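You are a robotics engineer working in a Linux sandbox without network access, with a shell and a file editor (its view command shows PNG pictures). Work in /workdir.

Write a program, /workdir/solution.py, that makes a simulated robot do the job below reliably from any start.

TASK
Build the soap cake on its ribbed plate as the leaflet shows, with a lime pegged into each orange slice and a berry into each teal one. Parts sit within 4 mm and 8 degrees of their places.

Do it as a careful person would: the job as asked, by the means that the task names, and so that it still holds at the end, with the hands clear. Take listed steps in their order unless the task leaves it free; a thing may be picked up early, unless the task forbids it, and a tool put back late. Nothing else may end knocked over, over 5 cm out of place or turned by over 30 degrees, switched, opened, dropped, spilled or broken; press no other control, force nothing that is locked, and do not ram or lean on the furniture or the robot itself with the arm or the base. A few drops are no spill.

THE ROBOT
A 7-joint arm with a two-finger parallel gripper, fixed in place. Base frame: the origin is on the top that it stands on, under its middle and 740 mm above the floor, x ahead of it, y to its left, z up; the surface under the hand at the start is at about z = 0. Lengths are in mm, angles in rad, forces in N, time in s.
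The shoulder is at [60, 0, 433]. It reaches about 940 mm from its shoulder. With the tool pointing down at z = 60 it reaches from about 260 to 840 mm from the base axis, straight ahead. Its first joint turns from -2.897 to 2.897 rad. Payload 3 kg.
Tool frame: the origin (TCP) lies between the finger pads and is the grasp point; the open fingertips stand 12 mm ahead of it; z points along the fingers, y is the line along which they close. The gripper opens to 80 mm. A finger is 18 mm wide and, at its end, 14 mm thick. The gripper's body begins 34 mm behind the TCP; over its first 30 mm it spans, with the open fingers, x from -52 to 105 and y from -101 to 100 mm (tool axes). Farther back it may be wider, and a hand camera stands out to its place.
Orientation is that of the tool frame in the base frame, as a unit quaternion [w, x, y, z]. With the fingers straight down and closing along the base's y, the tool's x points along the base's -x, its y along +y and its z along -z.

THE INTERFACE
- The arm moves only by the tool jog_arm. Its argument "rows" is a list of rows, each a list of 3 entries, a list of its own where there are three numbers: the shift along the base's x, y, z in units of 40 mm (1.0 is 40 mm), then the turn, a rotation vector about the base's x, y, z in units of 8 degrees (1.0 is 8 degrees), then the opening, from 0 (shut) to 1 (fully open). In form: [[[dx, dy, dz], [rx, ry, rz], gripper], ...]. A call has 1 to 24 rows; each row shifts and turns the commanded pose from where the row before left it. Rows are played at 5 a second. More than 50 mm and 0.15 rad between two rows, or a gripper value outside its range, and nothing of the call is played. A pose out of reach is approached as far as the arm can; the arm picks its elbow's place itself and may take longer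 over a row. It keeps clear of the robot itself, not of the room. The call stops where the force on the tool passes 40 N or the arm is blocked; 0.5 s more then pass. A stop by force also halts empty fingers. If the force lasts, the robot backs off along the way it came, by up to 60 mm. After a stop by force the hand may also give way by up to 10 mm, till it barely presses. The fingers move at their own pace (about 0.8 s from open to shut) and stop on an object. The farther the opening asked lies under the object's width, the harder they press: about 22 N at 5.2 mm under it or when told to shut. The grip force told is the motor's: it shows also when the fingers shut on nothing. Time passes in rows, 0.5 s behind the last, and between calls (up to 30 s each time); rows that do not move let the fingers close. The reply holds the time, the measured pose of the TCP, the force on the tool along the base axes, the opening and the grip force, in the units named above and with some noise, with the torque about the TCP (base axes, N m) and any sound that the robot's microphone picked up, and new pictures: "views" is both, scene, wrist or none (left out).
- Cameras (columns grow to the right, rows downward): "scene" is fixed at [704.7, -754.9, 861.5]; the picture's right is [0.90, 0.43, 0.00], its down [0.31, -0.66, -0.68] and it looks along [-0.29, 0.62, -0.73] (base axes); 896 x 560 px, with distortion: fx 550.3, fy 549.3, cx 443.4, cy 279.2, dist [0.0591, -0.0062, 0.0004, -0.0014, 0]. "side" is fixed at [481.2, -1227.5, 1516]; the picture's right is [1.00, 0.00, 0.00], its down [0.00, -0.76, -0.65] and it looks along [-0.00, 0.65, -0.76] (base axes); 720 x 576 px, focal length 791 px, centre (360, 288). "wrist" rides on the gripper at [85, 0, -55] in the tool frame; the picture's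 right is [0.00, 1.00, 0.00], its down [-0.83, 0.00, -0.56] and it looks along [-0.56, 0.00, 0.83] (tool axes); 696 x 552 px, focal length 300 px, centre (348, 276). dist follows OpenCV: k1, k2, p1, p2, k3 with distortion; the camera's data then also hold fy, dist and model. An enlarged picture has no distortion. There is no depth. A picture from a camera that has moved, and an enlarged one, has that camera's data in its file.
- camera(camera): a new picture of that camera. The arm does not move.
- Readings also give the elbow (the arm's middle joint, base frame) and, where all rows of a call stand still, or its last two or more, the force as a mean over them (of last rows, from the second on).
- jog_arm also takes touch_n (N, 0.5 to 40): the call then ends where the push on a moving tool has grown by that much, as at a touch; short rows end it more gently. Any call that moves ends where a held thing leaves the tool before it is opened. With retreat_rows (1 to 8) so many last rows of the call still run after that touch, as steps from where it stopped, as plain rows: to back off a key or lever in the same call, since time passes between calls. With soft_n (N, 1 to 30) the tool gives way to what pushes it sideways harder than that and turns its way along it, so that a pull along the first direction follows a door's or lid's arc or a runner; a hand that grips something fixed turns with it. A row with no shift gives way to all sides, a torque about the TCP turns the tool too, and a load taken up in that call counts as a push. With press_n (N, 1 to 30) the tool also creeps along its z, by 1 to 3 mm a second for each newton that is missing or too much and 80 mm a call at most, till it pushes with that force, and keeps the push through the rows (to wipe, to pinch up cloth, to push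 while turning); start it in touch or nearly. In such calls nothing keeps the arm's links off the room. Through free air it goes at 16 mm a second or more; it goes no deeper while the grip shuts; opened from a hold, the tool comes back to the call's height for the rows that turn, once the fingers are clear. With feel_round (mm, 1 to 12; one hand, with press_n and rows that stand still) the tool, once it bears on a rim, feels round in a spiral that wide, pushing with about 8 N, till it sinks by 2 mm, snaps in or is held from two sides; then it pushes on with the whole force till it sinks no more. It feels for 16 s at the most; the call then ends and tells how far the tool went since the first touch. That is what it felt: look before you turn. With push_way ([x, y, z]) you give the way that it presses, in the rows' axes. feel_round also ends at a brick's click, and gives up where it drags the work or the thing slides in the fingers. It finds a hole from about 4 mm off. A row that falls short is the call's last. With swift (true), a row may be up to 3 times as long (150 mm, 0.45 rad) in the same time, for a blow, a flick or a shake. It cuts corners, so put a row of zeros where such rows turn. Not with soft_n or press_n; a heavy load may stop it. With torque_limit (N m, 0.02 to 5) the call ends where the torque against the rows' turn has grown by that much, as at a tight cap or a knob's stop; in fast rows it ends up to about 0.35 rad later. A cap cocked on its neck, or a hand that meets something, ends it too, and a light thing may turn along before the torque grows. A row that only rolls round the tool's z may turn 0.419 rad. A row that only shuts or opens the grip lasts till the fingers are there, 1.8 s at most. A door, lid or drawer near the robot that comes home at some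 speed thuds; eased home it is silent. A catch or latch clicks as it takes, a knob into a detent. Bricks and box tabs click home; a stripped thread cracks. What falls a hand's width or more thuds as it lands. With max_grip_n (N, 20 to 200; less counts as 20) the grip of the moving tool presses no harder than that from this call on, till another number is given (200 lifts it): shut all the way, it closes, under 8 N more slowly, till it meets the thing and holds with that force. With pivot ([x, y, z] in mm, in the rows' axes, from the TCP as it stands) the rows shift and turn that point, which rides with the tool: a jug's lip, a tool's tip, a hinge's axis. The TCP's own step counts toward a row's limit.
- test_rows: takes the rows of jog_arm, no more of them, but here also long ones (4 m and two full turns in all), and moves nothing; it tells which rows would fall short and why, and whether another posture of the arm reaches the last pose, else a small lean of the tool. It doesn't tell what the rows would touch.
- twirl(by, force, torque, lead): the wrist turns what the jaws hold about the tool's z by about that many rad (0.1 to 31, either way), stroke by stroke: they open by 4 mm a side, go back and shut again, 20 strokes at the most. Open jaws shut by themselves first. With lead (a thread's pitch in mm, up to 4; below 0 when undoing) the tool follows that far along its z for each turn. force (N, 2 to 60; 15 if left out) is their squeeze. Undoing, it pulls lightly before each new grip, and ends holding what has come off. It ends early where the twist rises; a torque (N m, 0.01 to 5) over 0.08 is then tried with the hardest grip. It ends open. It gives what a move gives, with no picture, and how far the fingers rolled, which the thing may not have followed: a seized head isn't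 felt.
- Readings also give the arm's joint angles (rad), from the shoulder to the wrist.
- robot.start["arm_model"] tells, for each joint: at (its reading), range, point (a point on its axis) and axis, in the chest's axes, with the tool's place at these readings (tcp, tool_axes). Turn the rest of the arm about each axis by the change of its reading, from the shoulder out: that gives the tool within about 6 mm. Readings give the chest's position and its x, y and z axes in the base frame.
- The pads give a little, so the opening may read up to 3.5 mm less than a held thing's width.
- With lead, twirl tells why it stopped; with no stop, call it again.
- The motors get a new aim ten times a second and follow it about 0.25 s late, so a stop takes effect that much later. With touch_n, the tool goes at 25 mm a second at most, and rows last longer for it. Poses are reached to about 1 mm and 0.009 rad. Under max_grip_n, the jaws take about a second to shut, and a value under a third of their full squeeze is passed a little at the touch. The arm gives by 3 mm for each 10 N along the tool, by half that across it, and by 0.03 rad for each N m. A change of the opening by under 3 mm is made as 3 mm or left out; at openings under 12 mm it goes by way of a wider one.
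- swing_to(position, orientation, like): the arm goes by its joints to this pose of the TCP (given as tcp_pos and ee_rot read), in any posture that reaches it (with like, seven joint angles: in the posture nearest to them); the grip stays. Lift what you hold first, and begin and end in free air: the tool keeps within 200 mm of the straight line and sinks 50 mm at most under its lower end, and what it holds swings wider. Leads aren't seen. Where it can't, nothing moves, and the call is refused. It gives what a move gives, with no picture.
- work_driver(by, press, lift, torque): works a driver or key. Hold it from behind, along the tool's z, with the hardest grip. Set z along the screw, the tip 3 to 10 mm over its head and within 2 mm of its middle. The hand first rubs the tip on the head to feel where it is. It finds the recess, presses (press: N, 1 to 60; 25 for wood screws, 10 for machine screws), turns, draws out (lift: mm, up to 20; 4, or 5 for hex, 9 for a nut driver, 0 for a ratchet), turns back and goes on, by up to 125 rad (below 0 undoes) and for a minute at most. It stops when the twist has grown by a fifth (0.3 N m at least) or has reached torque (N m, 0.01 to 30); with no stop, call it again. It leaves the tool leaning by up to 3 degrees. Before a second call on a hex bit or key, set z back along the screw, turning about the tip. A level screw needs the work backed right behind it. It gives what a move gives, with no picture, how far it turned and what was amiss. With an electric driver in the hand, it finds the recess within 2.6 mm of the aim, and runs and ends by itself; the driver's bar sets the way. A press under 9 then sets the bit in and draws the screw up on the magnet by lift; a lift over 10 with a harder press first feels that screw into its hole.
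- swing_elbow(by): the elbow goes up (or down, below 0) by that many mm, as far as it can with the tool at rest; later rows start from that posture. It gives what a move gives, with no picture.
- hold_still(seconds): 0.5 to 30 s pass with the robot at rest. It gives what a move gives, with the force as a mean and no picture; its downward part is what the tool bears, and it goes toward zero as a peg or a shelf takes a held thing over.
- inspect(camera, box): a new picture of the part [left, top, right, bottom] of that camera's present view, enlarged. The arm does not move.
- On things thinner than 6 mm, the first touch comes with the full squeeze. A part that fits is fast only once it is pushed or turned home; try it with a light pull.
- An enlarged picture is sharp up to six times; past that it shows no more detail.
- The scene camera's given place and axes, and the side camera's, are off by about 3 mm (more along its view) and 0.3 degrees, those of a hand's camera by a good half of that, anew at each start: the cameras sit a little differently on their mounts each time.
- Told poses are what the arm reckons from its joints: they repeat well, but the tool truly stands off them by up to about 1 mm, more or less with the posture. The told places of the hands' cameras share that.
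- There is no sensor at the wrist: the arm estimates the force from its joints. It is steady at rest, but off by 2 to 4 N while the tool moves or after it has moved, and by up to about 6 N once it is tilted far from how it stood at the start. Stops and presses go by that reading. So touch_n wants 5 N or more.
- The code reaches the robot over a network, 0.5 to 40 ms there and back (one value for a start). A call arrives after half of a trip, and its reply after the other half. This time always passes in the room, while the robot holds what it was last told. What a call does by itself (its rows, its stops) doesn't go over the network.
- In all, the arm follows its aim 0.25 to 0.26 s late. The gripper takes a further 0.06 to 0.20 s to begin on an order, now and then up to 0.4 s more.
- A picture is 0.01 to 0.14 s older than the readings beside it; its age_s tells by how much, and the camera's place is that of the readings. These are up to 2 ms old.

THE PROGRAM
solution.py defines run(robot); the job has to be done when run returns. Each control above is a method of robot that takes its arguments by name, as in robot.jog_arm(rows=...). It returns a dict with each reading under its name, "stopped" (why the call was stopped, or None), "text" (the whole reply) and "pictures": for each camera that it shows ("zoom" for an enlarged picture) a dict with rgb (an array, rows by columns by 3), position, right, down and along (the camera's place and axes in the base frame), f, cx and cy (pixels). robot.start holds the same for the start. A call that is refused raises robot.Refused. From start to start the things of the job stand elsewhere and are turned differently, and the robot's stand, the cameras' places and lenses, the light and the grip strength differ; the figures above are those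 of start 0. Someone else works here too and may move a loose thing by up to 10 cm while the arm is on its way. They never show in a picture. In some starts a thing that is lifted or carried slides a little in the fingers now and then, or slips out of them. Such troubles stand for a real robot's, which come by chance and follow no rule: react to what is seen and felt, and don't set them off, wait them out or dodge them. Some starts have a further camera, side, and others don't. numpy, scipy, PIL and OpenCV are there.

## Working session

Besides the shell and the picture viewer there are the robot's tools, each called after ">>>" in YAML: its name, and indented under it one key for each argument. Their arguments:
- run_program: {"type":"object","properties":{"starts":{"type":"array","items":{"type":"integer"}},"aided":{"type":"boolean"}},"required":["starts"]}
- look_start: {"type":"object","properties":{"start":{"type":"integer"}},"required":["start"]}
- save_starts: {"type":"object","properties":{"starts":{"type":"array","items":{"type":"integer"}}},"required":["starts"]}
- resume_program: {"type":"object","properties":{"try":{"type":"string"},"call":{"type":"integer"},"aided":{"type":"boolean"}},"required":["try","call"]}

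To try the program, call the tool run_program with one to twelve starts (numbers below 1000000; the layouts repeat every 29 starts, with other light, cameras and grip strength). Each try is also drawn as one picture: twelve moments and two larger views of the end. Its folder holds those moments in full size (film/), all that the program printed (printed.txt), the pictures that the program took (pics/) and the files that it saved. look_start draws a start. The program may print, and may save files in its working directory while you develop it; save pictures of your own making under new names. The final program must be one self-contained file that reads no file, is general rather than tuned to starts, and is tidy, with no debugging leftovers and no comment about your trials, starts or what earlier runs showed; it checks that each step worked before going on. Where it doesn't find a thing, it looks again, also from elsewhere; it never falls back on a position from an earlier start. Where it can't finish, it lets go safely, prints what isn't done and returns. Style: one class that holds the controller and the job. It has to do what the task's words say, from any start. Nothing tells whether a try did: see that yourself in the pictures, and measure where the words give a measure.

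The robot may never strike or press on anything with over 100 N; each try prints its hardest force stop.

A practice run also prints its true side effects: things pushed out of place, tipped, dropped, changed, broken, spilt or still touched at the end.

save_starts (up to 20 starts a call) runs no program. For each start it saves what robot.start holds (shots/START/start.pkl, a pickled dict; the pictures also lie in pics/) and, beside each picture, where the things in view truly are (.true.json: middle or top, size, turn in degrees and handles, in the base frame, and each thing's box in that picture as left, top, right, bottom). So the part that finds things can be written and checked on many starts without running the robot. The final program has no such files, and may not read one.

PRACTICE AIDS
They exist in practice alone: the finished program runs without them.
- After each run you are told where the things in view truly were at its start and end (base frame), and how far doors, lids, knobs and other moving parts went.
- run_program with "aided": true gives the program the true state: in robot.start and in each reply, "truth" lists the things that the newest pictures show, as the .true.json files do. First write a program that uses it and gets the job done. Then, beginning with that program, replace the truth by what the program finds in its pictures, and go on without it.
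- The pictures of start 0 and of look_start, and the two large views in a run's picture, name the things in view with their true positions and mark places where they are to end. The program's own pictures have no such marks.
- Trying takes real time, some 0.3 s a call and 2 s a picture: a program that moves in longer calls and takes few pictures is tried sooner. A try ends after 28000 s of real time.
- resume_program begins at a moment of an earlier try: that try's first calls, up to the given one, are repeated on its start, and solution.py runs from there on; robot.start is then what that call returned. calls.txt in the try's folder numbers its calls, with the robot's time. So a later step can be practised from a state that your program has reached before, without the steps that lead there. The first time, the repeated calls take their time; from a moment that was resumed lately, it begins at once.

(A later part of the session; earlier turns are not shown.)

View /workdir/tmp/m0.png

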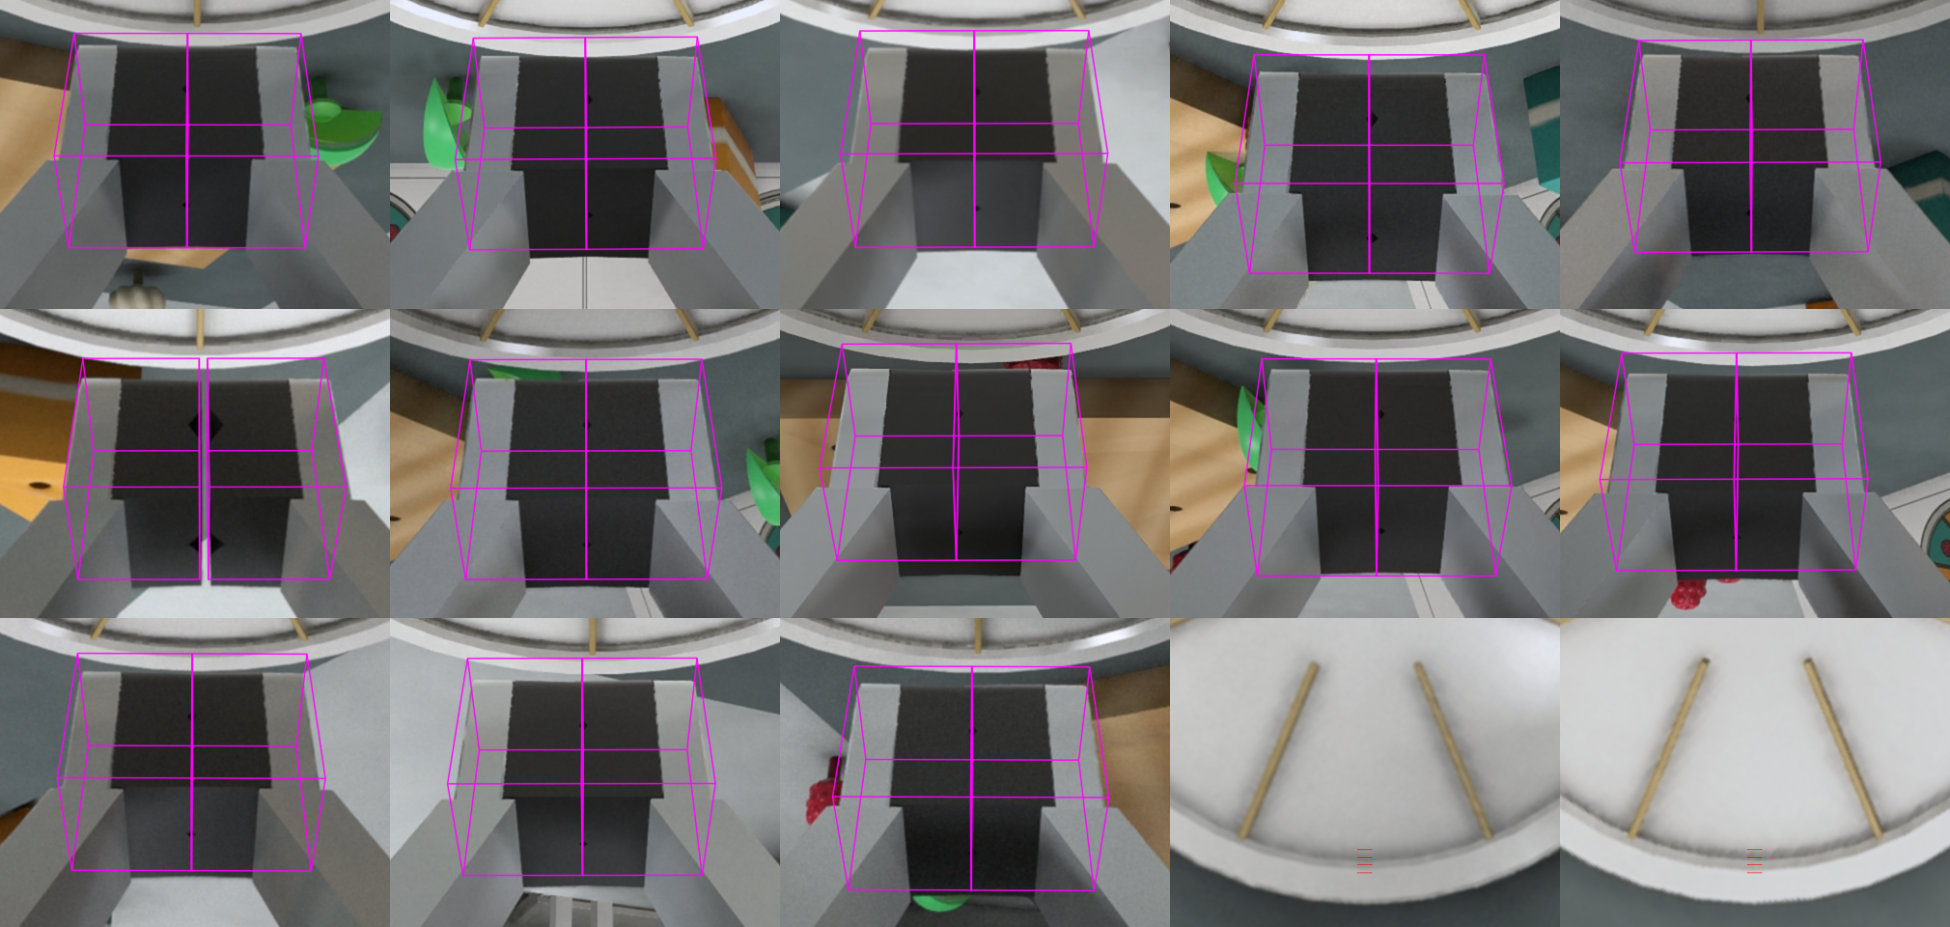

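```bash
cd /workdir; cat src/1_base.py
```

```text
"""Builds the soap cake: slices round the plate, the core in the middle, limes, berries and cream pegged on top.

The hand camera finds every part by fitting its known shape to coloured outlines. Grasps and moves are
planned against a height map of the table. Lengths are in mm, angles in rad, poses are 4 x 4 matrices.
"""
from types import SimpleNamespace as Record

import cv2
import numpy as np
from scipy.optimize import least_squares
from scipy.spatial import ConvexHull
from scipy.spatial.transform import Rotation

X, Y, Z = np.eye(3)
DEG = np.pi / 180


# ---------------------------------------------------------------- geometry

def shift(vector):
    """Pose (or stack of poses) that only moves."""
    vector = np.asarray(vector, float)
    result = np.tile(np.eye(4), vector.shape[:-1] + (1, 1))
    result[..., :3, 3] = vector
    return result


def turn(axis, angle=1.0):
    """Pose (or stack of poses) that only turns."""
    vector = np.asarray(angle, float)[..., None] * axis
    result = np.tile(np.eye(4), vector.shape[:-1] + (1, 1))
    result[..., :3, :3] = Rotation.from_rotvec(vector.reshape(-1, 3)).as_matrix().reshape(vector.shape + (3,))
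    return result


def frame(x, y, z, origin):
    result = shift(origin)
    u, _, v = np.linalg.svd(np.array([x, y, z], float).T)
    result[:3, :3] = u @ v
    return result


def carry(pose, points):
    """Points given in a pose's axes, in the axes that the pose is given in."""
    points = np.asarray(points, float)
    if points.ndim == 1:
        return pose[..., :3, :3] @ points + pose[..., :3, 3]
    return points @ np.swapaxes(pose[..., :3, :3], -1, -2) + pose[..., None, :3, 3]


def turn_between(start, end):
    return Rotation.from_matrix(end[:3, :3] @ start[:3, :3].T).as_rotvec()


def tilt(pose):
    return np.arccos(np.clip(pose[..., 2, 2], -1, 1))


def length(vector):
    return np.linalg.norm(vector, axis=-1)


def unit(vector):
    return vector / (length(vector)[..., None] + 1e-12)


def steps(count):
    return np.arange(count) * 2 * np.pi / count


def ring(radius, z, count):
    return np.c_[radius * np.cos(steps(count)), radius * np.sin(steps(count)), np.full(count, z)]


def lathe(profile, count=24):
    return np.concatenate([ring(radius, z, count) for radius, z in profile])


def lattice(*axes):
    return np.stack(np.meshgrid(*axes, indexing="ij"), -1).reshape(-1, len(axes)).astype(float)


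def skin(box, spacing):
    """Points on the faces of a box, given as its ranges along x, y and z."""
    points = lattice(*[np.linspace(low, high, int(np.ceil((high - low) / spacing)) + 1) for low, high in box])
    return points[(np.isclose(points, points.min(0)) | np.isclose(points, points.max(0))).any(1)]


# ---------------------------------------------------------------- the things

MAT_SIZE, MAT_TOP = (836, 330), 9.0
BOARD_SIZE, BOARD_TOP = (205, 162), 25.0
PLATE_FLOOR, RIB_TOP = 25.0, 27.7
SLICE_HEIGHT, SLICE_RADIUS, SLICE_HOLE = 40.0, 56.0, 2.6
CORE_HEIGHT, CORE_RADIUS = 57.7, 27.15
PEG_LENGTH, HOLE_RADIUS = 12.0, 3.7
RECIPE = ("orange", "teal", "core", "lime", "berry", "cream")
SLICES, TOPPINGS = ("orange", "teal"), ("lime", "berry", "cream")


def slice_shape():
    angles = np.linspace(-1, 1, 9) * np.arcsin(29.5 / 80.5)
    rim = np.r_[[[-26.4, -10.05], [-26.4, 10.05]], np.c_[80.5 * np.cos(angles) - 54.25, 80.5 * np.sin(angles)]]
    return [np.concatenate([np.c_[rim, np.full(len(rim), z)] for z in (0.2, SLICE_HEIGHT - 0.2)])]


def lime_shape():
    a = np.linspace(0, np.pi, 21)
    faces = [np.c_[side * (0.1 + 6.35 * np.sin(a) ** 1.16), 23.05 * np.cos(a), 12.6 + height * np.sin(a)]
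             for side, height in ((-1, 19.05), (0, 19.65), (1, 19.05))]
    return [np.concatenate(faces), lathe([(7.2, 12.4), (7.2, 14.3)], 16), peg_shape(2.75)]


def peg_shape(radius):
    return lathe([(radius - 0.8, 0.1), (radius, 1.3), (radius, 13)], 12)


# A shape is a list of convex pieces. Its origin is under its middle; a slice's x points to its wide end.
SHAPES = {
    "orange": slice_shape(),
    "teal": slice_shape(),
    "core": [lathe([(CORE_RADIUS, 0.2), (CORE_RADIUS, CORE_HEIGHT - 0.2)], 48)],
    "lime": lime_shape(),
    "berry": [lathe([(4.7, 11.6), (7.4, 13.1), (9.6, 15.6), (9.9, 19.6), (9.9, 24.1), (9.2, 28.1), (5.5, 33.1)]),
              peg_shape(2.5)],
    "cream": [lathe([(13.3, 12), (15.3, 14), (16.5, 17), (16.4, 21), (12.7, 29), (0.5, 43)]), peg_shape(2.7)],
    "plate": [lathe([(93.8, 27.1), (93.8, 29.3)], 64)],
}
CORNERS = {kind: np.concatenate(pieces) for kind, pieces in SHAPES.items()}
MIDDLE = {kind: (points.min(0) + points.max(0)) / 2 for kind, points in CORNERS.items()}
REACH = {kind: length(CORNERS[kind] - MIDDLE[kind]).max() for kind in SHAPES}
HOLES = {"orange": (SLICE_HOLE, 0, SLICE_HEIGHT), "teal": (SLICE_HOLE, 0, SLICE_HEIGHT), "core": (0, 0, CORE_HEIGHT)}
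# The ways in which a kind can rest on a flat top, upright first.
ON_SIDE = turn(X, 90 * DEG) @ turn(Z, 22.5 * DEG)
RESTS = {
    "orange": [np.eye(4), ON_SIDE, turn(Y, 90 * DEG)],
    "teal": [np.eye(4), ON_SIDE, turn(Y, 90 * DEG)],
    "core": [np.eye(4), turn(Y, 90 * DEG)],
    "lime": [np.eye(4), turn(Y, 92 * DEG), turn(Y, 125 * DEG), turn(Y, np.pi)],
    "berry": [np.eye(4), turn(Y, 90 * DEG), turn(Y, 65 * DEG), turn(Y, np.pi)],
    "cream": [np.eye(4), turn(Y, 48 * DEG), turn(Y, 128 * DEG)],
}
# Hue from and to (degrees), saturation from and to, least brightness; after white balance.
COLOURS = {
    "orange": (24, 42, 0.57, 1.1, 0.12),
    "teal": (158, 186, 0.36, 1.1, 0.07),
    "core": (325, 372, 0.17, 0.46, 0.2),
    "lime": (88, 148, 0.27, 1.1, 0.1),
    "berry": (335, 370, 0.47, 1.1, 0.08),
    "cream": (15, 75, 0.08, 0.34, 0.15),
    "wood": (24, 44, 0.24, 0.57, 0.2),
    "plate": (0, 360, -1, 0.15, 0.5),
}


def middle(kind, pose):
    return carry(pose, MIDDLE[kind])


# ---------------------------------------------------------------- the robot

SHOULDER = np.array([60.0, 0, 433])
LIMITS = np.array([[-2.862, 2.862], [-1.727, 1.727], [-2.862, 2.862], [0.105, 3.036],
                   [-2.862, 2.862], [-0.575, 3.124], [-3.647, 2.076]])
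STAND = ((-198, 150), (-130, 217), (0, 98))
# Boxes in the tool frame; a finger's y counts from its pad's face.
FINGER_BOXES = (((-9, 9), (0, 14), (-5, 12)), ((-10, 10), (3, 20), (-13, -5)), ((-10.5, 10.5), (7, 26), (-34, -13)))
BODY_BOXES = (((-19, 19), (-102, 102), (-50, -34)), ((-27, 27), (-102, 102), (-105, -50)),
              ((-52, -20), (-16, 16), (-80, -42)), ((76, 108), (-13, 13), (-79, -46)),
              ((25, 80), (-8, 8), (-98, -64)), ((-42, 42), (-88, 105), (-160, -105)))
FINGER_SKIN = np.concatenate([skin(box, 4.5) for box in FINGER_BOXES])
BODY_SKIN = np.concatenate([skin(box, 14) for box in BODY_BOXES])
BOWL = lathe([(np.cos(a), -np.sin(a)) for a in np.arange(0, 91, 15) * DEG], 20)


def finger_points(opening):
    one = FINGER_SKIN + Y * opening / 2
    return np.r_[one, one * [1, -1, 1]]


def arm_frames(joints):
    """The frames of the elbow, the wrist and the tool at these joint angles."""
    q = np.moveaxis(np.asarray(joints, float), -1, 0)
    elbow = shift(SHOULDER) @ turn(Z, q[0]) @ turn(Y, q[1]) @ turn(Z, q[2]) @ shift([82.5, 0, 316]) @ turn(Y, q[3])
    wrist = elbow @ shift([-82.5, 0, 384]) @ turn(Z, q[4]) @ turn(Y, q[5])
    return elbow, wrist, wrist @ shift([-88, 0, 207]) @ turn(Z, q[6])


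def arm_points(joints):
    """The undersides of balls that wrap the forearm and the wrist."""
    elbow, wrist, _ = arm_frames(joints)
    balls = [(carry(wrist, centre), radius) for centre, radius in
             (((0, 0, 0), 62), ((0, 75, 0), 55), ((0, -75, 0), 55), ((-88, 0, 0), 58), ((-88, 0, 50), 50))]
    balls += [(carry(elbow, (-82.5, 0, z)), 85) for z in (60, 170, 280)]
    return np.concatenate([centre[..., None, :] + radius * BOWL for centre, radius in balls], -2)


def postures(tool):
    """Joint angles that reach a tool pose, for many settings of the last joint."""
    q7 = np.linspace(LIMITS[6, 0], LIMITS[6, 1], 300)
    wrist = tool @ turn(Z, -q7) @ shift([88, 0, -207])
    span = np.einsum("nji,nj->ni", wrist[:, :3, :3], wrist[:, :3, 3] - SHOULDER)
    upper, lower = np.hypot(82.5, 316), np.hypot(82.5, 384)
    bend = ((span ** 2).sum(1) - upper ** 2 - lower ** 2) / (2 * upper * lower)
    q4 = np.arccos(np.clip(bend, -1, 1)) + np.arctan2(82.5, 316) + np.arctan2(82.5, 384)
    across, along = 82.5 * np.cos(q4) - 316 * np.sin(q4) - 82.5, 82.5 * np.sin(q4) + 316 * np.cos(q4) + 384
    sine = -span[:, 1] / across
    valid = (np.abs(bend) < 0.9995) & (np.abs(sine) < 1)
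    if not valid.any():
        return np.empty((0, 7))
    q7, wrist, span, q4, across, along, sine = (a[valid] for a in (q7, wrist, span, q4, across, along, sine))
    found = []
    for q5 in (np.arcsin(sine), np.copysign(np.pi, sine) - np.arcsin(sine)):
        q6 = np.arctan2(across * np.cos(q5), along) - np.arctan2(span[:, 0], span[:, 2])
        q6 = (q6 + 1.8) % (2 * np.pi) - 1.8
        top = wrist @ turn(Y, -q6) @ turn(Z, -q5) @ turn(Y, -q4)
        for side in (1, -1):
            found.append(np.c_[np.arctan2(side * top[:, 1, 2], side * top[:, 0, 2]), side * tilt(top),
                               np.arctan2(side * top[:, 2, 1], -side * top[:, 2, 0]), q4, q5, q6, q7])
    found = np.concatenate(found)
    return found[((found > LIMITS[:, 0] + 0.04) & (found < LIMITS[:, 1] - 0.04)).all(1)]


def awkwardness(joints):
    """Low for postures with the elbow up, the wrist unflipped and every joint away from its limits."""
    room = np.minimum(joints - LIMITS[:, 0], LIMITS[:, 1] - joints)
    return (0.5 * joints[..., 2] ** 2 + 0.15 * joints[..., 4] ** 2 + 20 * (np.maximum(0, 0.3 - room) ** 2).sum(-1)
            + 8 * np.maximum(0, 0.9 - joints[..., 3]) ** 2)
```

```bash
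cd /workdir; cat src/2_vision.py
```

```text
# ---------------------------------------------------------------- pictures

def make_view(picture, gains=1.0):
    rgb = np.ascontiguousarray(picture["rgb"])
    focal, cx, cy = picture["f"], picture["cx"], picture["cy"]
    if np.any(picture.get("dist", 0)):
        lens = np.array([[focal, 0, cx], [0, picture.get("fy", focal), cy], [0, 0, 1]])
        rgb = cv2.undistort(rgb, lens, np.array(picture["dist"], float), None,
                            np.array([[focal, 0, cx], [0, focal, cy], [0, 0, 1]]))
    image = np.minimum(cv2.GaussianBlur((rgb * gains).astype(np.float32), (0, 0), 0.7), 255)
    told = frame(picture["right"], picture["down"], picture["along"], picture["position"])
    return Record(image=np.round(image).astype(np.uint8), told=told, camera=told, focal=focal,
                  centre=np.array([cx, cy]), tool=None, opening=None, masks={}, outlines={})


def project(view, points):
    """Pixels and depths of points."""
    local = (points - view.camera[:3, 3]) @ view.camera[:3, :3]
    depth = np.maximum(local[..., 2], 1e-3)
    return local[..., :2] / depth[..., None] * view.focal + view.centre, depth


def in_picture(view, pixels, border=2):
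    return ((pixels > border) & (pixels < np.array(view.image.shape[1::-1]) - 1 - border)).all(-1)


def sample(image, pixels):
    """An image's values at a 2D array of pixels."""
    pixels = np.clip(pixels, -1e4, 1e4).astype(np.float32)
    return cv2.remap(image, pixels[..., 0], pixels[..., 1], cv2.INTER_LINEAR,
                     borderMode=cv2.BORDER_REPLICATE).astype(np.float32)


def hand_boxes(opening):
    fingers = [(x, sorted(side * (np.array(y) + opening / 2)), z) for x, y, z in FINGER_BOXES for side in (1, -1)]
    return np.array(fingers + list(BODY_BOXES[:2]), float)


def behind_hand(view, points):
    """Which points the hand hides from its own camera."""
    if view.tool is None:
        return np.zeros(len(points), bool)
    back = np.linalg.inv(view.tool)
    eye = carry(back, view.camera[:3, 3])
    boxes = hand_boxes(view.opening) + [-0.5, 0.5]
    ends = (boxes - eye[:, None]) / (carry(back, points) - eye + 1e-9)[:, None, :, None]
    enter, leave = ends.min(-1).max(-1), ends.max(-1).min(-1)
    return ((enter < leave) & (enter < 1) & (leave > 0)).any(1)


def uncovered(view):
    """Image that is 1 where the hand does not stand in the picture."""
    free = np.ones(view.image.shape[:2], np.uint8)
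    if view.tool is not None:
        for box in hand_boxes(view.opening) + [-2, 2]:
            pixels, depth = project(view, carry(view.tool, skin(box, 30)))
            cv2.fillConvexPoly(free, cv2.convexHull(pixels[depth > 10].astype(np.int32)), 0)
    return free


def colour_mask(view, kind):
    if kind not in view.masks:
        hue_low, hue_high, pale, strong, dark = COLOURS[kind]
        hue, saturation, value = cv2.split(cv2.cvtColor(view.image.astype(np.float32) / 255, cv2.COLOR_RGB2HSV))
        mask = ((hue - hue_low) % 360 <= hue_high - hue_low) & (saturation > pale) & (saturation < strong)
        mask = (mask & (value > dark)).astype(np.uint8)
        for operation in (cv2.MORPH_OPEN, cv2.MORPH_CLOSE):
            mask = cv2.morphologyEx(mask, operation, np.ones((3, 3)))
        view.masks[kind] = mask
    return view.masks[kind]


def outline(view, kind):
    """Evenly spaced sub-pixel points on the borders of a colour, with their outward normals."""
    if kind not in view.outlines:
        mask = colour_mask(view, kind)
        contours = [c[:, 0] for c in cv2.findContours(mask, cv2.RETR_EXTERNAL, cv2.CHAIN_APPROX_NONE)[0] if len(c) > 12]
        pixels = np.concatenate(contours + [np.empty((0, 2), int)])[:60000:2]
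        pixels = pixels[in_picture(view, pixels, 4)]
        normals = np.empty((0, 2))
        if len(pixels):
            soft = cv2.GaussianBlur(mask.astype(np.float32), (0, 0), 2.5)
            slope = np.stack([cv2.Sobel(soft, -1, 1, 0), cv2.Sobel(soft, -1, 0, 1)], -1)
            normals = -unit(slope[pixels[:, 1], pixels[:, 0]])
            offsets = np.arange(-4, 5.1, 0.5)
            profile = sample(view.image, pixels[:, None] + offsets[:, None] * normals[:, None])
            outside = profile[:, -3:].mean(1)
            contrast = profile[:, :3].mean(1) - outside
            share = np.einsum("ntc,nc->nt", profile - outside[:, None], contrast) / (length(contrast)[:, None] ** 2 + 1)
            pixels = pixels + normals * (offsets[0] - 0.25 + 0.5 * np.clip(share, 0, 1).sum(1))[:, None]
        view.outlines[kind] = pixels, normals
    return view.outlines[kind]


# ---------------------------------------------------------------- fitting shapes to outlines

def silhouette_gaps(view, kind, pose, pixels):
    """For picture points: their distance (mm) outside a shape's silhouette, its normal and its 3D point there."""
    gaps, normals = np.full(len(pixels), np.inf), np.zeros((len(pixels), 2))
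    points = np.zeros((len(pixels), 3))
    for piece in SHAPES[kind]:
        corners = carry(pose, piece)
        flat = project(view, corners)[0]
        first = cv2.convexHull(flat.astype(np.float32), returnPoints=False)[:, 0]
        second = np.roll(first, -1)
        edges = flat[second] - flat[first]
        outward = unit(edges[:, ::-1] * [1, -1])
        distance = pixels @ outward.T - (outward * flat[first]).sum(1)
        side, distance = distance.argmax(1), distance.max(1)
        share = ((pixels - flat[first[side]]) * edges[side]).sum(1) / (length(edges[side]) ** 2 + 1e-9)
        on_edge = corners[first[side]] + np.clip(share, 0, 1)[:, None] * (corners[second] - corners[first])[side]
        nearer = distance < gaps
        gaps[nearer], normals[nearer], points[nearer] = distance[nearer], outward[side[nearer]], on_edge[nearer]
    return gaps * project(view, points)[1] / view.focal, normals, points


def nearby_outline(view, kind, pose, slack):
    """Up to some 200 outline points round a shape, and how many mm of outline each stands for."""
    pixels, normals = outline(view, kind)
    centre, depth = project(view, middle(kind, pose))
    scale = depth / view.focal
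    near = np.flatnonzero(length(pixels - centre) * scale < 1.3 * REACH[kind] + slack)
    stride = len(near) // 200 + 1
    return Record(view=view, pixels=pixels[near[::stride]], normals=normals[near[::stride]],
                  spacing=2.2 * stride * scale)


def trust(sigmas, axes=np.eye(4)):
    """Information matrix for a pose: shifts (mm) and turns (degrees) along and about the given axes."""
    basis = np.kron(np.eye(2), axes[:3, :3])
    return basis @ np.diag((np.array(sigmas, float) * np.repeat([1, DEG], 3)) ** -2) @ basis.T


def fit(views, kind, pose, information, slack=6.0):
    """Moves a shape onto the outlines in the views. Returns its pose and the share of its rim that they bear out."""
    start, pose, data = pose, pose.copy(), [nearby_outline(view, kind, pose, slack) for view in views]
    finest, explained = 0.9 if kind == "cream" else 0.45, 0.0
    # The arm's told poses are a little off, so each of several views may shift by itself.
    wobble, firmness = np.zeros((len(data), 3)), 1.5 if len(data) > 1 else 1e4
    for scale in np.r_[np.geomspace(slack, finest, 9), [finest] * 3]:
        centre = middle(kind, pose)
        matrix = np.eye(6 + wobble.size) * firmness
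        matrix[:6, :6] = information
        pull = matrix @ np.r_[middle(kind, start) - centre, turn_between(pose, start), -wobble.ravel()]
        explained = 0.0
        for index, d in enumerate(data):
            gaps, normals, points = silhouette_gaps(d.view, kind, shift(wobble[index]) @ pose, d.pixels)
            usable = ((normals * d.normals).sum(1) > (0.0 if scale > 3 else 0.6)) & ~behind_hand(d.view, points)
            weights = usable * d.spacing / (1 + (gaps / scale) ** 2) ** 2 / (1.5 * scale ** 2)
            lean = -(normals * (d.pixels - d.view.centre)).sum(1) / d.view.focal
            push = np.c_[normals, lean] @ d.view.camera[:3, :3].T
            jacobian = np.c_[push, np.cross(points - centre, push), np.kron(np.arange(len(data)) == index, push)]
            matrix += jacobian.T @ (weights[:, None] * jacobian)
            pull += jacobian.T @ (weights * gaps)
            explained += d.spacing * (usable * np.exp(-0.5 * (gaps / (1.6 * finest)) ** 2)).sum()
        step = np.linalg.solve(matrix, pull)
        pose = shift(centre + step[:3]) @ turn(step[3:6]) @ shift(-centre) @ pose
        wobble += step[6:].reshape(-1, 3)
    rim = 0.0
    for view in views:
        pixels, depth = project(view, carry(pose, CORNERS[kind]))
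        rim += cv2.arcLength(cv2.convexHull(pixels.astype(np.float32)), True) * depth.mean() / view.focal
    return pose, explained / rim


def find_hole(view, place, axes=np.eye(4), search=6.0):
    """The middle of a dark peg hole near a place on a flat face, or None."""
    ticks = np.arange(-search - 6, search + 6, 0.25)
    patch = place + lattice(ticks, ticks, [0]) @ axes[:3, :3].T
    pixels = project(view, patch)[0]
    if not in_picture(view, pixels).all():
        return None
    value = sample(view.image, pixels.reshape(len(ticks), -1, 2)).max(-1)
    dark = (value < 0.68 * np.median(value)) & ~behind_hand(view, patch).reshape(value.shape)
    dark = cv2.morphologyEx(dark.astype(np.uint8), cv2.MORPH_OPEN, np.ones((5, 5)))
    for contour in cv2.findContours(dark, cv2.RETR_EXTERNAL, cv2.CHAIN_APPROX_NONE)[0]:
        (column, row), radius = cv2.minEnclosingCircle(contour)
        if abs(radius / 4 - HOLE_RADIUS) < 0.7 and cv2.contourArea(contour) > 0.6 * np.pi * radius ** 2:
            return place + axes[:3, :2] @ (ticks[0] + np.array([row, column]) / 4)
    return None


def centre_of_colour(views, kind, place):
    """The middle of the space near a place that shows a kind's colour in most views."""
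    ticks = np.arange(-54, 55, 3)
    space = (place + lattice(ticks, ticks, ticks)).reshape(len(ticks), -1, 3)
    votes = sum(sample(colour_mask(view, kind), project(view, space)[0]) for view in views) * (space[..., 2] > 0)
    inside = space[votes > votes.max() - 0.5]
    for radius in (1.5, 1.1, 1.0, 1.0):
        distance = length(inside - place)
        place = inside[distance < max(radius * REACH[kind], distance.min() + 10)].mean(0)
    return place


def recognise(views, kind, place):
    """The best pose for a part of this kind near a place, whichever way it rests, and its support."""
    best, place = (None, 0.0), centre_of_colour(views, kind, place)
    for rest in RESTS[kind]:
        upright_and_round = abs(rest[2, 2]) > 0.99 and kind in ("core", "berry", "cream")
        for heading in steps(1 if upright_and_round else 8):
            guess = shift(place) @ turn(Z, heading) @ rest @ shift(-MIDDLE[kind])
            found = fit(views, kind, guess, trust([10, 10, 10, 6, 6, 30]), 12.0)
            best = max(best, found, key=lambda pair: pair[1])
        if best[1] > 0.8:
            break
    if best[0] is None:
        return best
    pose, support = fit(views, kind, best[0], trust([10, 10, 10, 30, 30, 30]), 3.0)
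    if kind in HOLES:
        flipped = pose @ shift(Z * HOLES[kind][2]) @ turn(X, np.pi)
        pose = max(pose, flipped, key=lambda option: hole_evidence(views, kind, option))
    if tilt(pose) < (6 if kind in ("berry", "cream") else 3) * DEG:
        level = turn(Z, np.arctan2(pose[1, 0], pose[0, 0]))
        pose = shift(middle(kind, pose)) @ level @ shift(-MIDDLE[kind])
    return pose, support


def hole_evidence(views, kind, pose):
    """Counts up where a view shows the hole that this pose puts before it, and a little down where it does not."""
    place = carry(pose, HOLES[kind])
    facing = [view for view in views if unit(view.camera[:3, 3] - place) @ pose[:3, 2] > 0.3]
    return sum(3 if find_hole(view, place, pose, 3.0) is not None else -1 for view in facing)


# ---------------------------------------------------------------- maps of the table top

def top_view(views, images, centre, half, cell, z):
    """The images laid on a level plane round a centre and averaged (rows along x), and how many show each cell."""
    ticks = np.arange(-half, half + cell / 2, cell)
    plane = lattice(centre[0] + ticks, centre[1] + ticks, [z]).reshape(len(ticks), -1, 3)
    total, count = np.zeros((2,) + plane.shape[:2], np.float32)
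    for view, image in zip(views, images):
        pixels = project(view, plane)[0]
        shown = in_picture(view, pixels) * sample(uncovered(view), pixels)
        total += shown * sample(image.astype(np.float32), pixels)
        count += shown
    return Record(value=total / np.maximum(count, 1), count=count, plane=plane, cell=cell)


def brightness(view):
    """Logarithm of a view's brightness."""
    return np.log(view.image.mean(-1) + 8)


def find_plate(views):
    """Roughly where a bright disc of the plate's size lies on a dark ground, or None."""
    score = 0
    for view in views:
        top = top_view([view], [brightness(view)], (0, 0), 1000, 5, RIB_TOP)
        contrasts = []
        for inner, outer in zip(ring(78 / 5, 0, 24), ring(112 / 5, 0, 24)):
            (a, seen_a), (b, seen_b) = ([np.roll(m, -np.round(spot[:2]).astype(int), (0, 1))
                                         for m in (top.value, top.count)] for spot in (inner, outer))
            contrasts.append(np.clip(a - b, -0.7, 0.7) * seen_a * seen_b)
        score = score + np.mean(contrasts, 0)
    score = cv2.GaussianBlur(score, (0, 0), 2)
    return top.plane.reshape(-1, 3)[score.argmax()] * [1, 1, 0] if score.max() > 0.25 else None


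def find_rectangle(top, size, guess, play):
    """The pose of the rectangle of this size whose inside stands out most from its outside in a top view."""
    half = np.array(size) / 2
    along = np.linspace(-0.95, 0.95, 40)
    rim = np.concatenate([np.c_[along, np.full(40, side)][:, ::order] for side in (1, -1) for order in (1, -1)])
    outward = np.c_[np.trunc(rim), np.zeros(len(rim))]
    rim = np.c_[rim * half, np.zeros(len(rim))]
    best, headings = shift(guess), steps(120)[:60]
    for step, width in ((play / 6, 14), (4, 7), (1, 3), (0.4, 2.5)):
        ticks = np.arange(-6, 7) * step
        options = (best @ turn(Z, headings)[:, None] @ shift(lattice(ticks, ticks, [0]))).reshape(-1, 4, 4)
        cells = [(carry(options, rim + side * width * outward) - top.plane[0, 0])[..., 1::-1] / top.cell
                 for side in (-1, 1)]
        shown = np.minimum(*[sample(top.count, c) for c in cells]) >= 1
        contrast = np.clip(sample(top.value, cells[0]) - sample(top.value, cells[1]), -0.8, 0.8)
        best, headings = options[(contrast * shown).sum(1).argmax()], np.arange(-6, 7) * step / (2 * half[0])
    return best


def find_spots(views, kind, centre):
    """Places round a centre where the views agree on a patch of a kind's colour and size, the clearest first."""
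    radius = {"lime": 6, "berry": 7, "cream": 11}.get(kind, 18)
    scores, planes = [], []
    for z in (12, 26, 40) if kind in TOPPINGS else (35,):
        top = top_view(views, [colour_mask(view, kind) for view in views], centre, 640, 3, z)
        inner, outer = (cv2.GaussianBlur(top.value, (0, 0), size / 3) for size in (0.6 * radius, 3 * radius))
        scores.append((inner - outer) * (top.count > 1.5))
        planes.append(top.plane)
    scores, planes = np.array(scores).ravel(), np.array(planes).reshape(-1, 3)
    order = np.flatnonzero(scores > 0.25)
    places, spots = planes[order[np.argsort(-scores[order])]], []
    while len(places):
        spots.append(places[0])
        places = places[length((places - places[0])[:, :2]) > 1.2 * REACH[kind]]
    return spots


def plate_colour(views, centre):
    spots = centre + lathe([(radius, PLATE_FLOOR) for radius in range(10, 80, 5)])[None]
    return np.median(np.concatenate([sample(view.image, project(view, spots)[0])[0] for view in views]), 0)


def rib_heading(views, centre):
    """The heading of a sector's middle, from the gold ribs on either side of it."""
    spots = np.stack([centre + ring(radius, RIB_TOP - 0.7, 720) for radius in np.arange(42, 78, 2)])
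    phase = 0
    for view in views:
        pixels = project(view, spots)[0]
        colour = sample(view.image, pixels)
        gold = np.maximum(0, (colour[..., 0] - colour[..., 2]) / (colour[..., 0] + 1) - 0.15)
        phase += (gold * in_picture(view, pixels) * np.exp(8j * steps(720))).sum()
    return np.angle(-phase) / 8


def find_leaflet(views):
    """Points of the printed sheet, by stereo: those on the steep plane that most matched features share."""
    sift = cv2.SIFT_create(3000)
    features = [sift.detectAndCompute(cv2.cvtColor(view.image, cv2.COLOR_RGB2GRAY), uncovered(view)) for view in views]
    cloud = []
    for i, j in zip(*np.triu_indices(len(views), 1)):
        pairs = cv2.BFMatcher().knnMatch(features[i][1], features[j][1], k=2)
        pairs = [(best.queryIdx, best.trainIdx) for best, second in pairs if best.distance < 0.8 * second.distance]
        for pair in pairs:
            eyes = [views[k].camera[:3, 3] for k in (i, j)]
            rays = [views[k].camera[:3, :3] @ np.r_[(features[k][0][n].pt - views[k].centre) / views[k].focal, 1]
                    for k, n in zip((i, j), pair)]
            depths = np.linalg.lstsq(np.c_[rays[0], -rays[1]], eyes[1] - eyes[0], rcond=None)[0]
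            ends = [eye + depth * ray for eye, depth, ray in zip(eyes, depths, rays)]
            if length(ends[0] - ends[1]) < 3 and depths.min() > 0 and 35 < ends[0][2] < 320:
                cloud.append((ends[0] + ends[1]) / 2)
    cloud, best = np.array(cloud), np.empty((0, 3))
    random = np.random.default_rng(0)
    for _ in range(600 if len(cloud) > 20 else 0):
        a, b, c = cloud[random.choice(len(cloud), 3, replace=False)]
        normal = unit(np.cross(b - a, c - a))
        on_plane = cloud[np.abs((cloud - a) @ normal) < 4]
        if 0.2 < abs(normal[2]) < 0.8 and len(on_plane) > len(best):
            best = on_plane
    return best


def calibrate(views, centre):
    """How the hand camera truly sits, and the plate's centre, from the plate's rim seen from several sides."""
    data = [nearby_outline(view, "plate", shift(centre), 10) for view in views]

    def correction(x):
        return shift(x[:3]) @ turn(x[3:6] / 100)

    def residuals(x, scale):
        result = [x[:6] / [4, 4, 4, 0.5, 0.5, 0.5], x[8:] / 0.4]
        for d, wobble in zip(data, x[8:].reshape(-1, 3)):
            d.view.camera = shift(wobble) @ d.view.told @ correction(x)
            gaps = silhouette_gaps(d.view, "plate", shift([x[6], x[7], 0]), d.pixels)[0]
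            result.append(2 * gaps / np.hypot(gaps, scale))
        return np.concatenate(result)

    x = np.r_[np.zeros(6), centre[:2], np.zeros(3 * len(views))]
    for scale in (6, 2, 0.6):
        x = least_squares(residuals, x, args=(scale,), max_nfev=15).x
    return correction(x), np.r_[x[6:8], 0]


# ---------------------------------------------------------------- height map

def paint(ground, corners):
    """Raises a height map to the top of a convex piece."""
    low = np.maximum(np.floor(corners.min(0)[:2] - ground.origin).astype(int), 0)
    high = np.minimum(np.ceil(corners.max(0)[:2] - ground.origin).astype(int) + 1, ground.height.shape)
    if (high <= low).any():
        return
    x, y = np.ogrid[low[0]:high[0], low[1]:high[1]]
    x, y = x + ground.origin[0], y + ground.origin[1]
    top, bottom = np.full(high - low, corners[:, 2].max()), np.full(high - low, -1e3)
    for a, b, c, d in np.unique(ConvexHull(corners).equations.round(4), axis=0):
        level = -(a * x + b * y + d) / (c if abs(c) > 1e-3 else 1e-3)
        top, bottom = (top, np.maximum(bottom, level)) if c < -1e-3 else (np.minimum(top, level), bottom)
    window = ground.height[low[0]:high[0], low[1]:high[1]]
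    window[:] = np.where(top >= bottom - 0.5, np.maximum(window, top), window)


def widened(ground, margin):
    """The height map with everything on it grown sideways by a margin."""
    if margin not in ground.grown:
        disc = cv2.getStructuringElement(cv2.MORPH_ELLIPSE, (2 * margin + 1,) * 2)
        ground.grown[margin] = cv2.dilate(ground.height, disc)
    return ground.grown[margin]


def headroom(ground, points, margin):
    """How far the lowest of the points (the last axis but one) lies over the widened height map."""
    cells = np.clip(np.rint(points[..., :2] - ground.origin).astype(int), 0, len(ground.height) - 1)
    return (points[..., 2] - widened(ground, margin)[cells[..., 0], cells[..., 1]]).min(-1)
```

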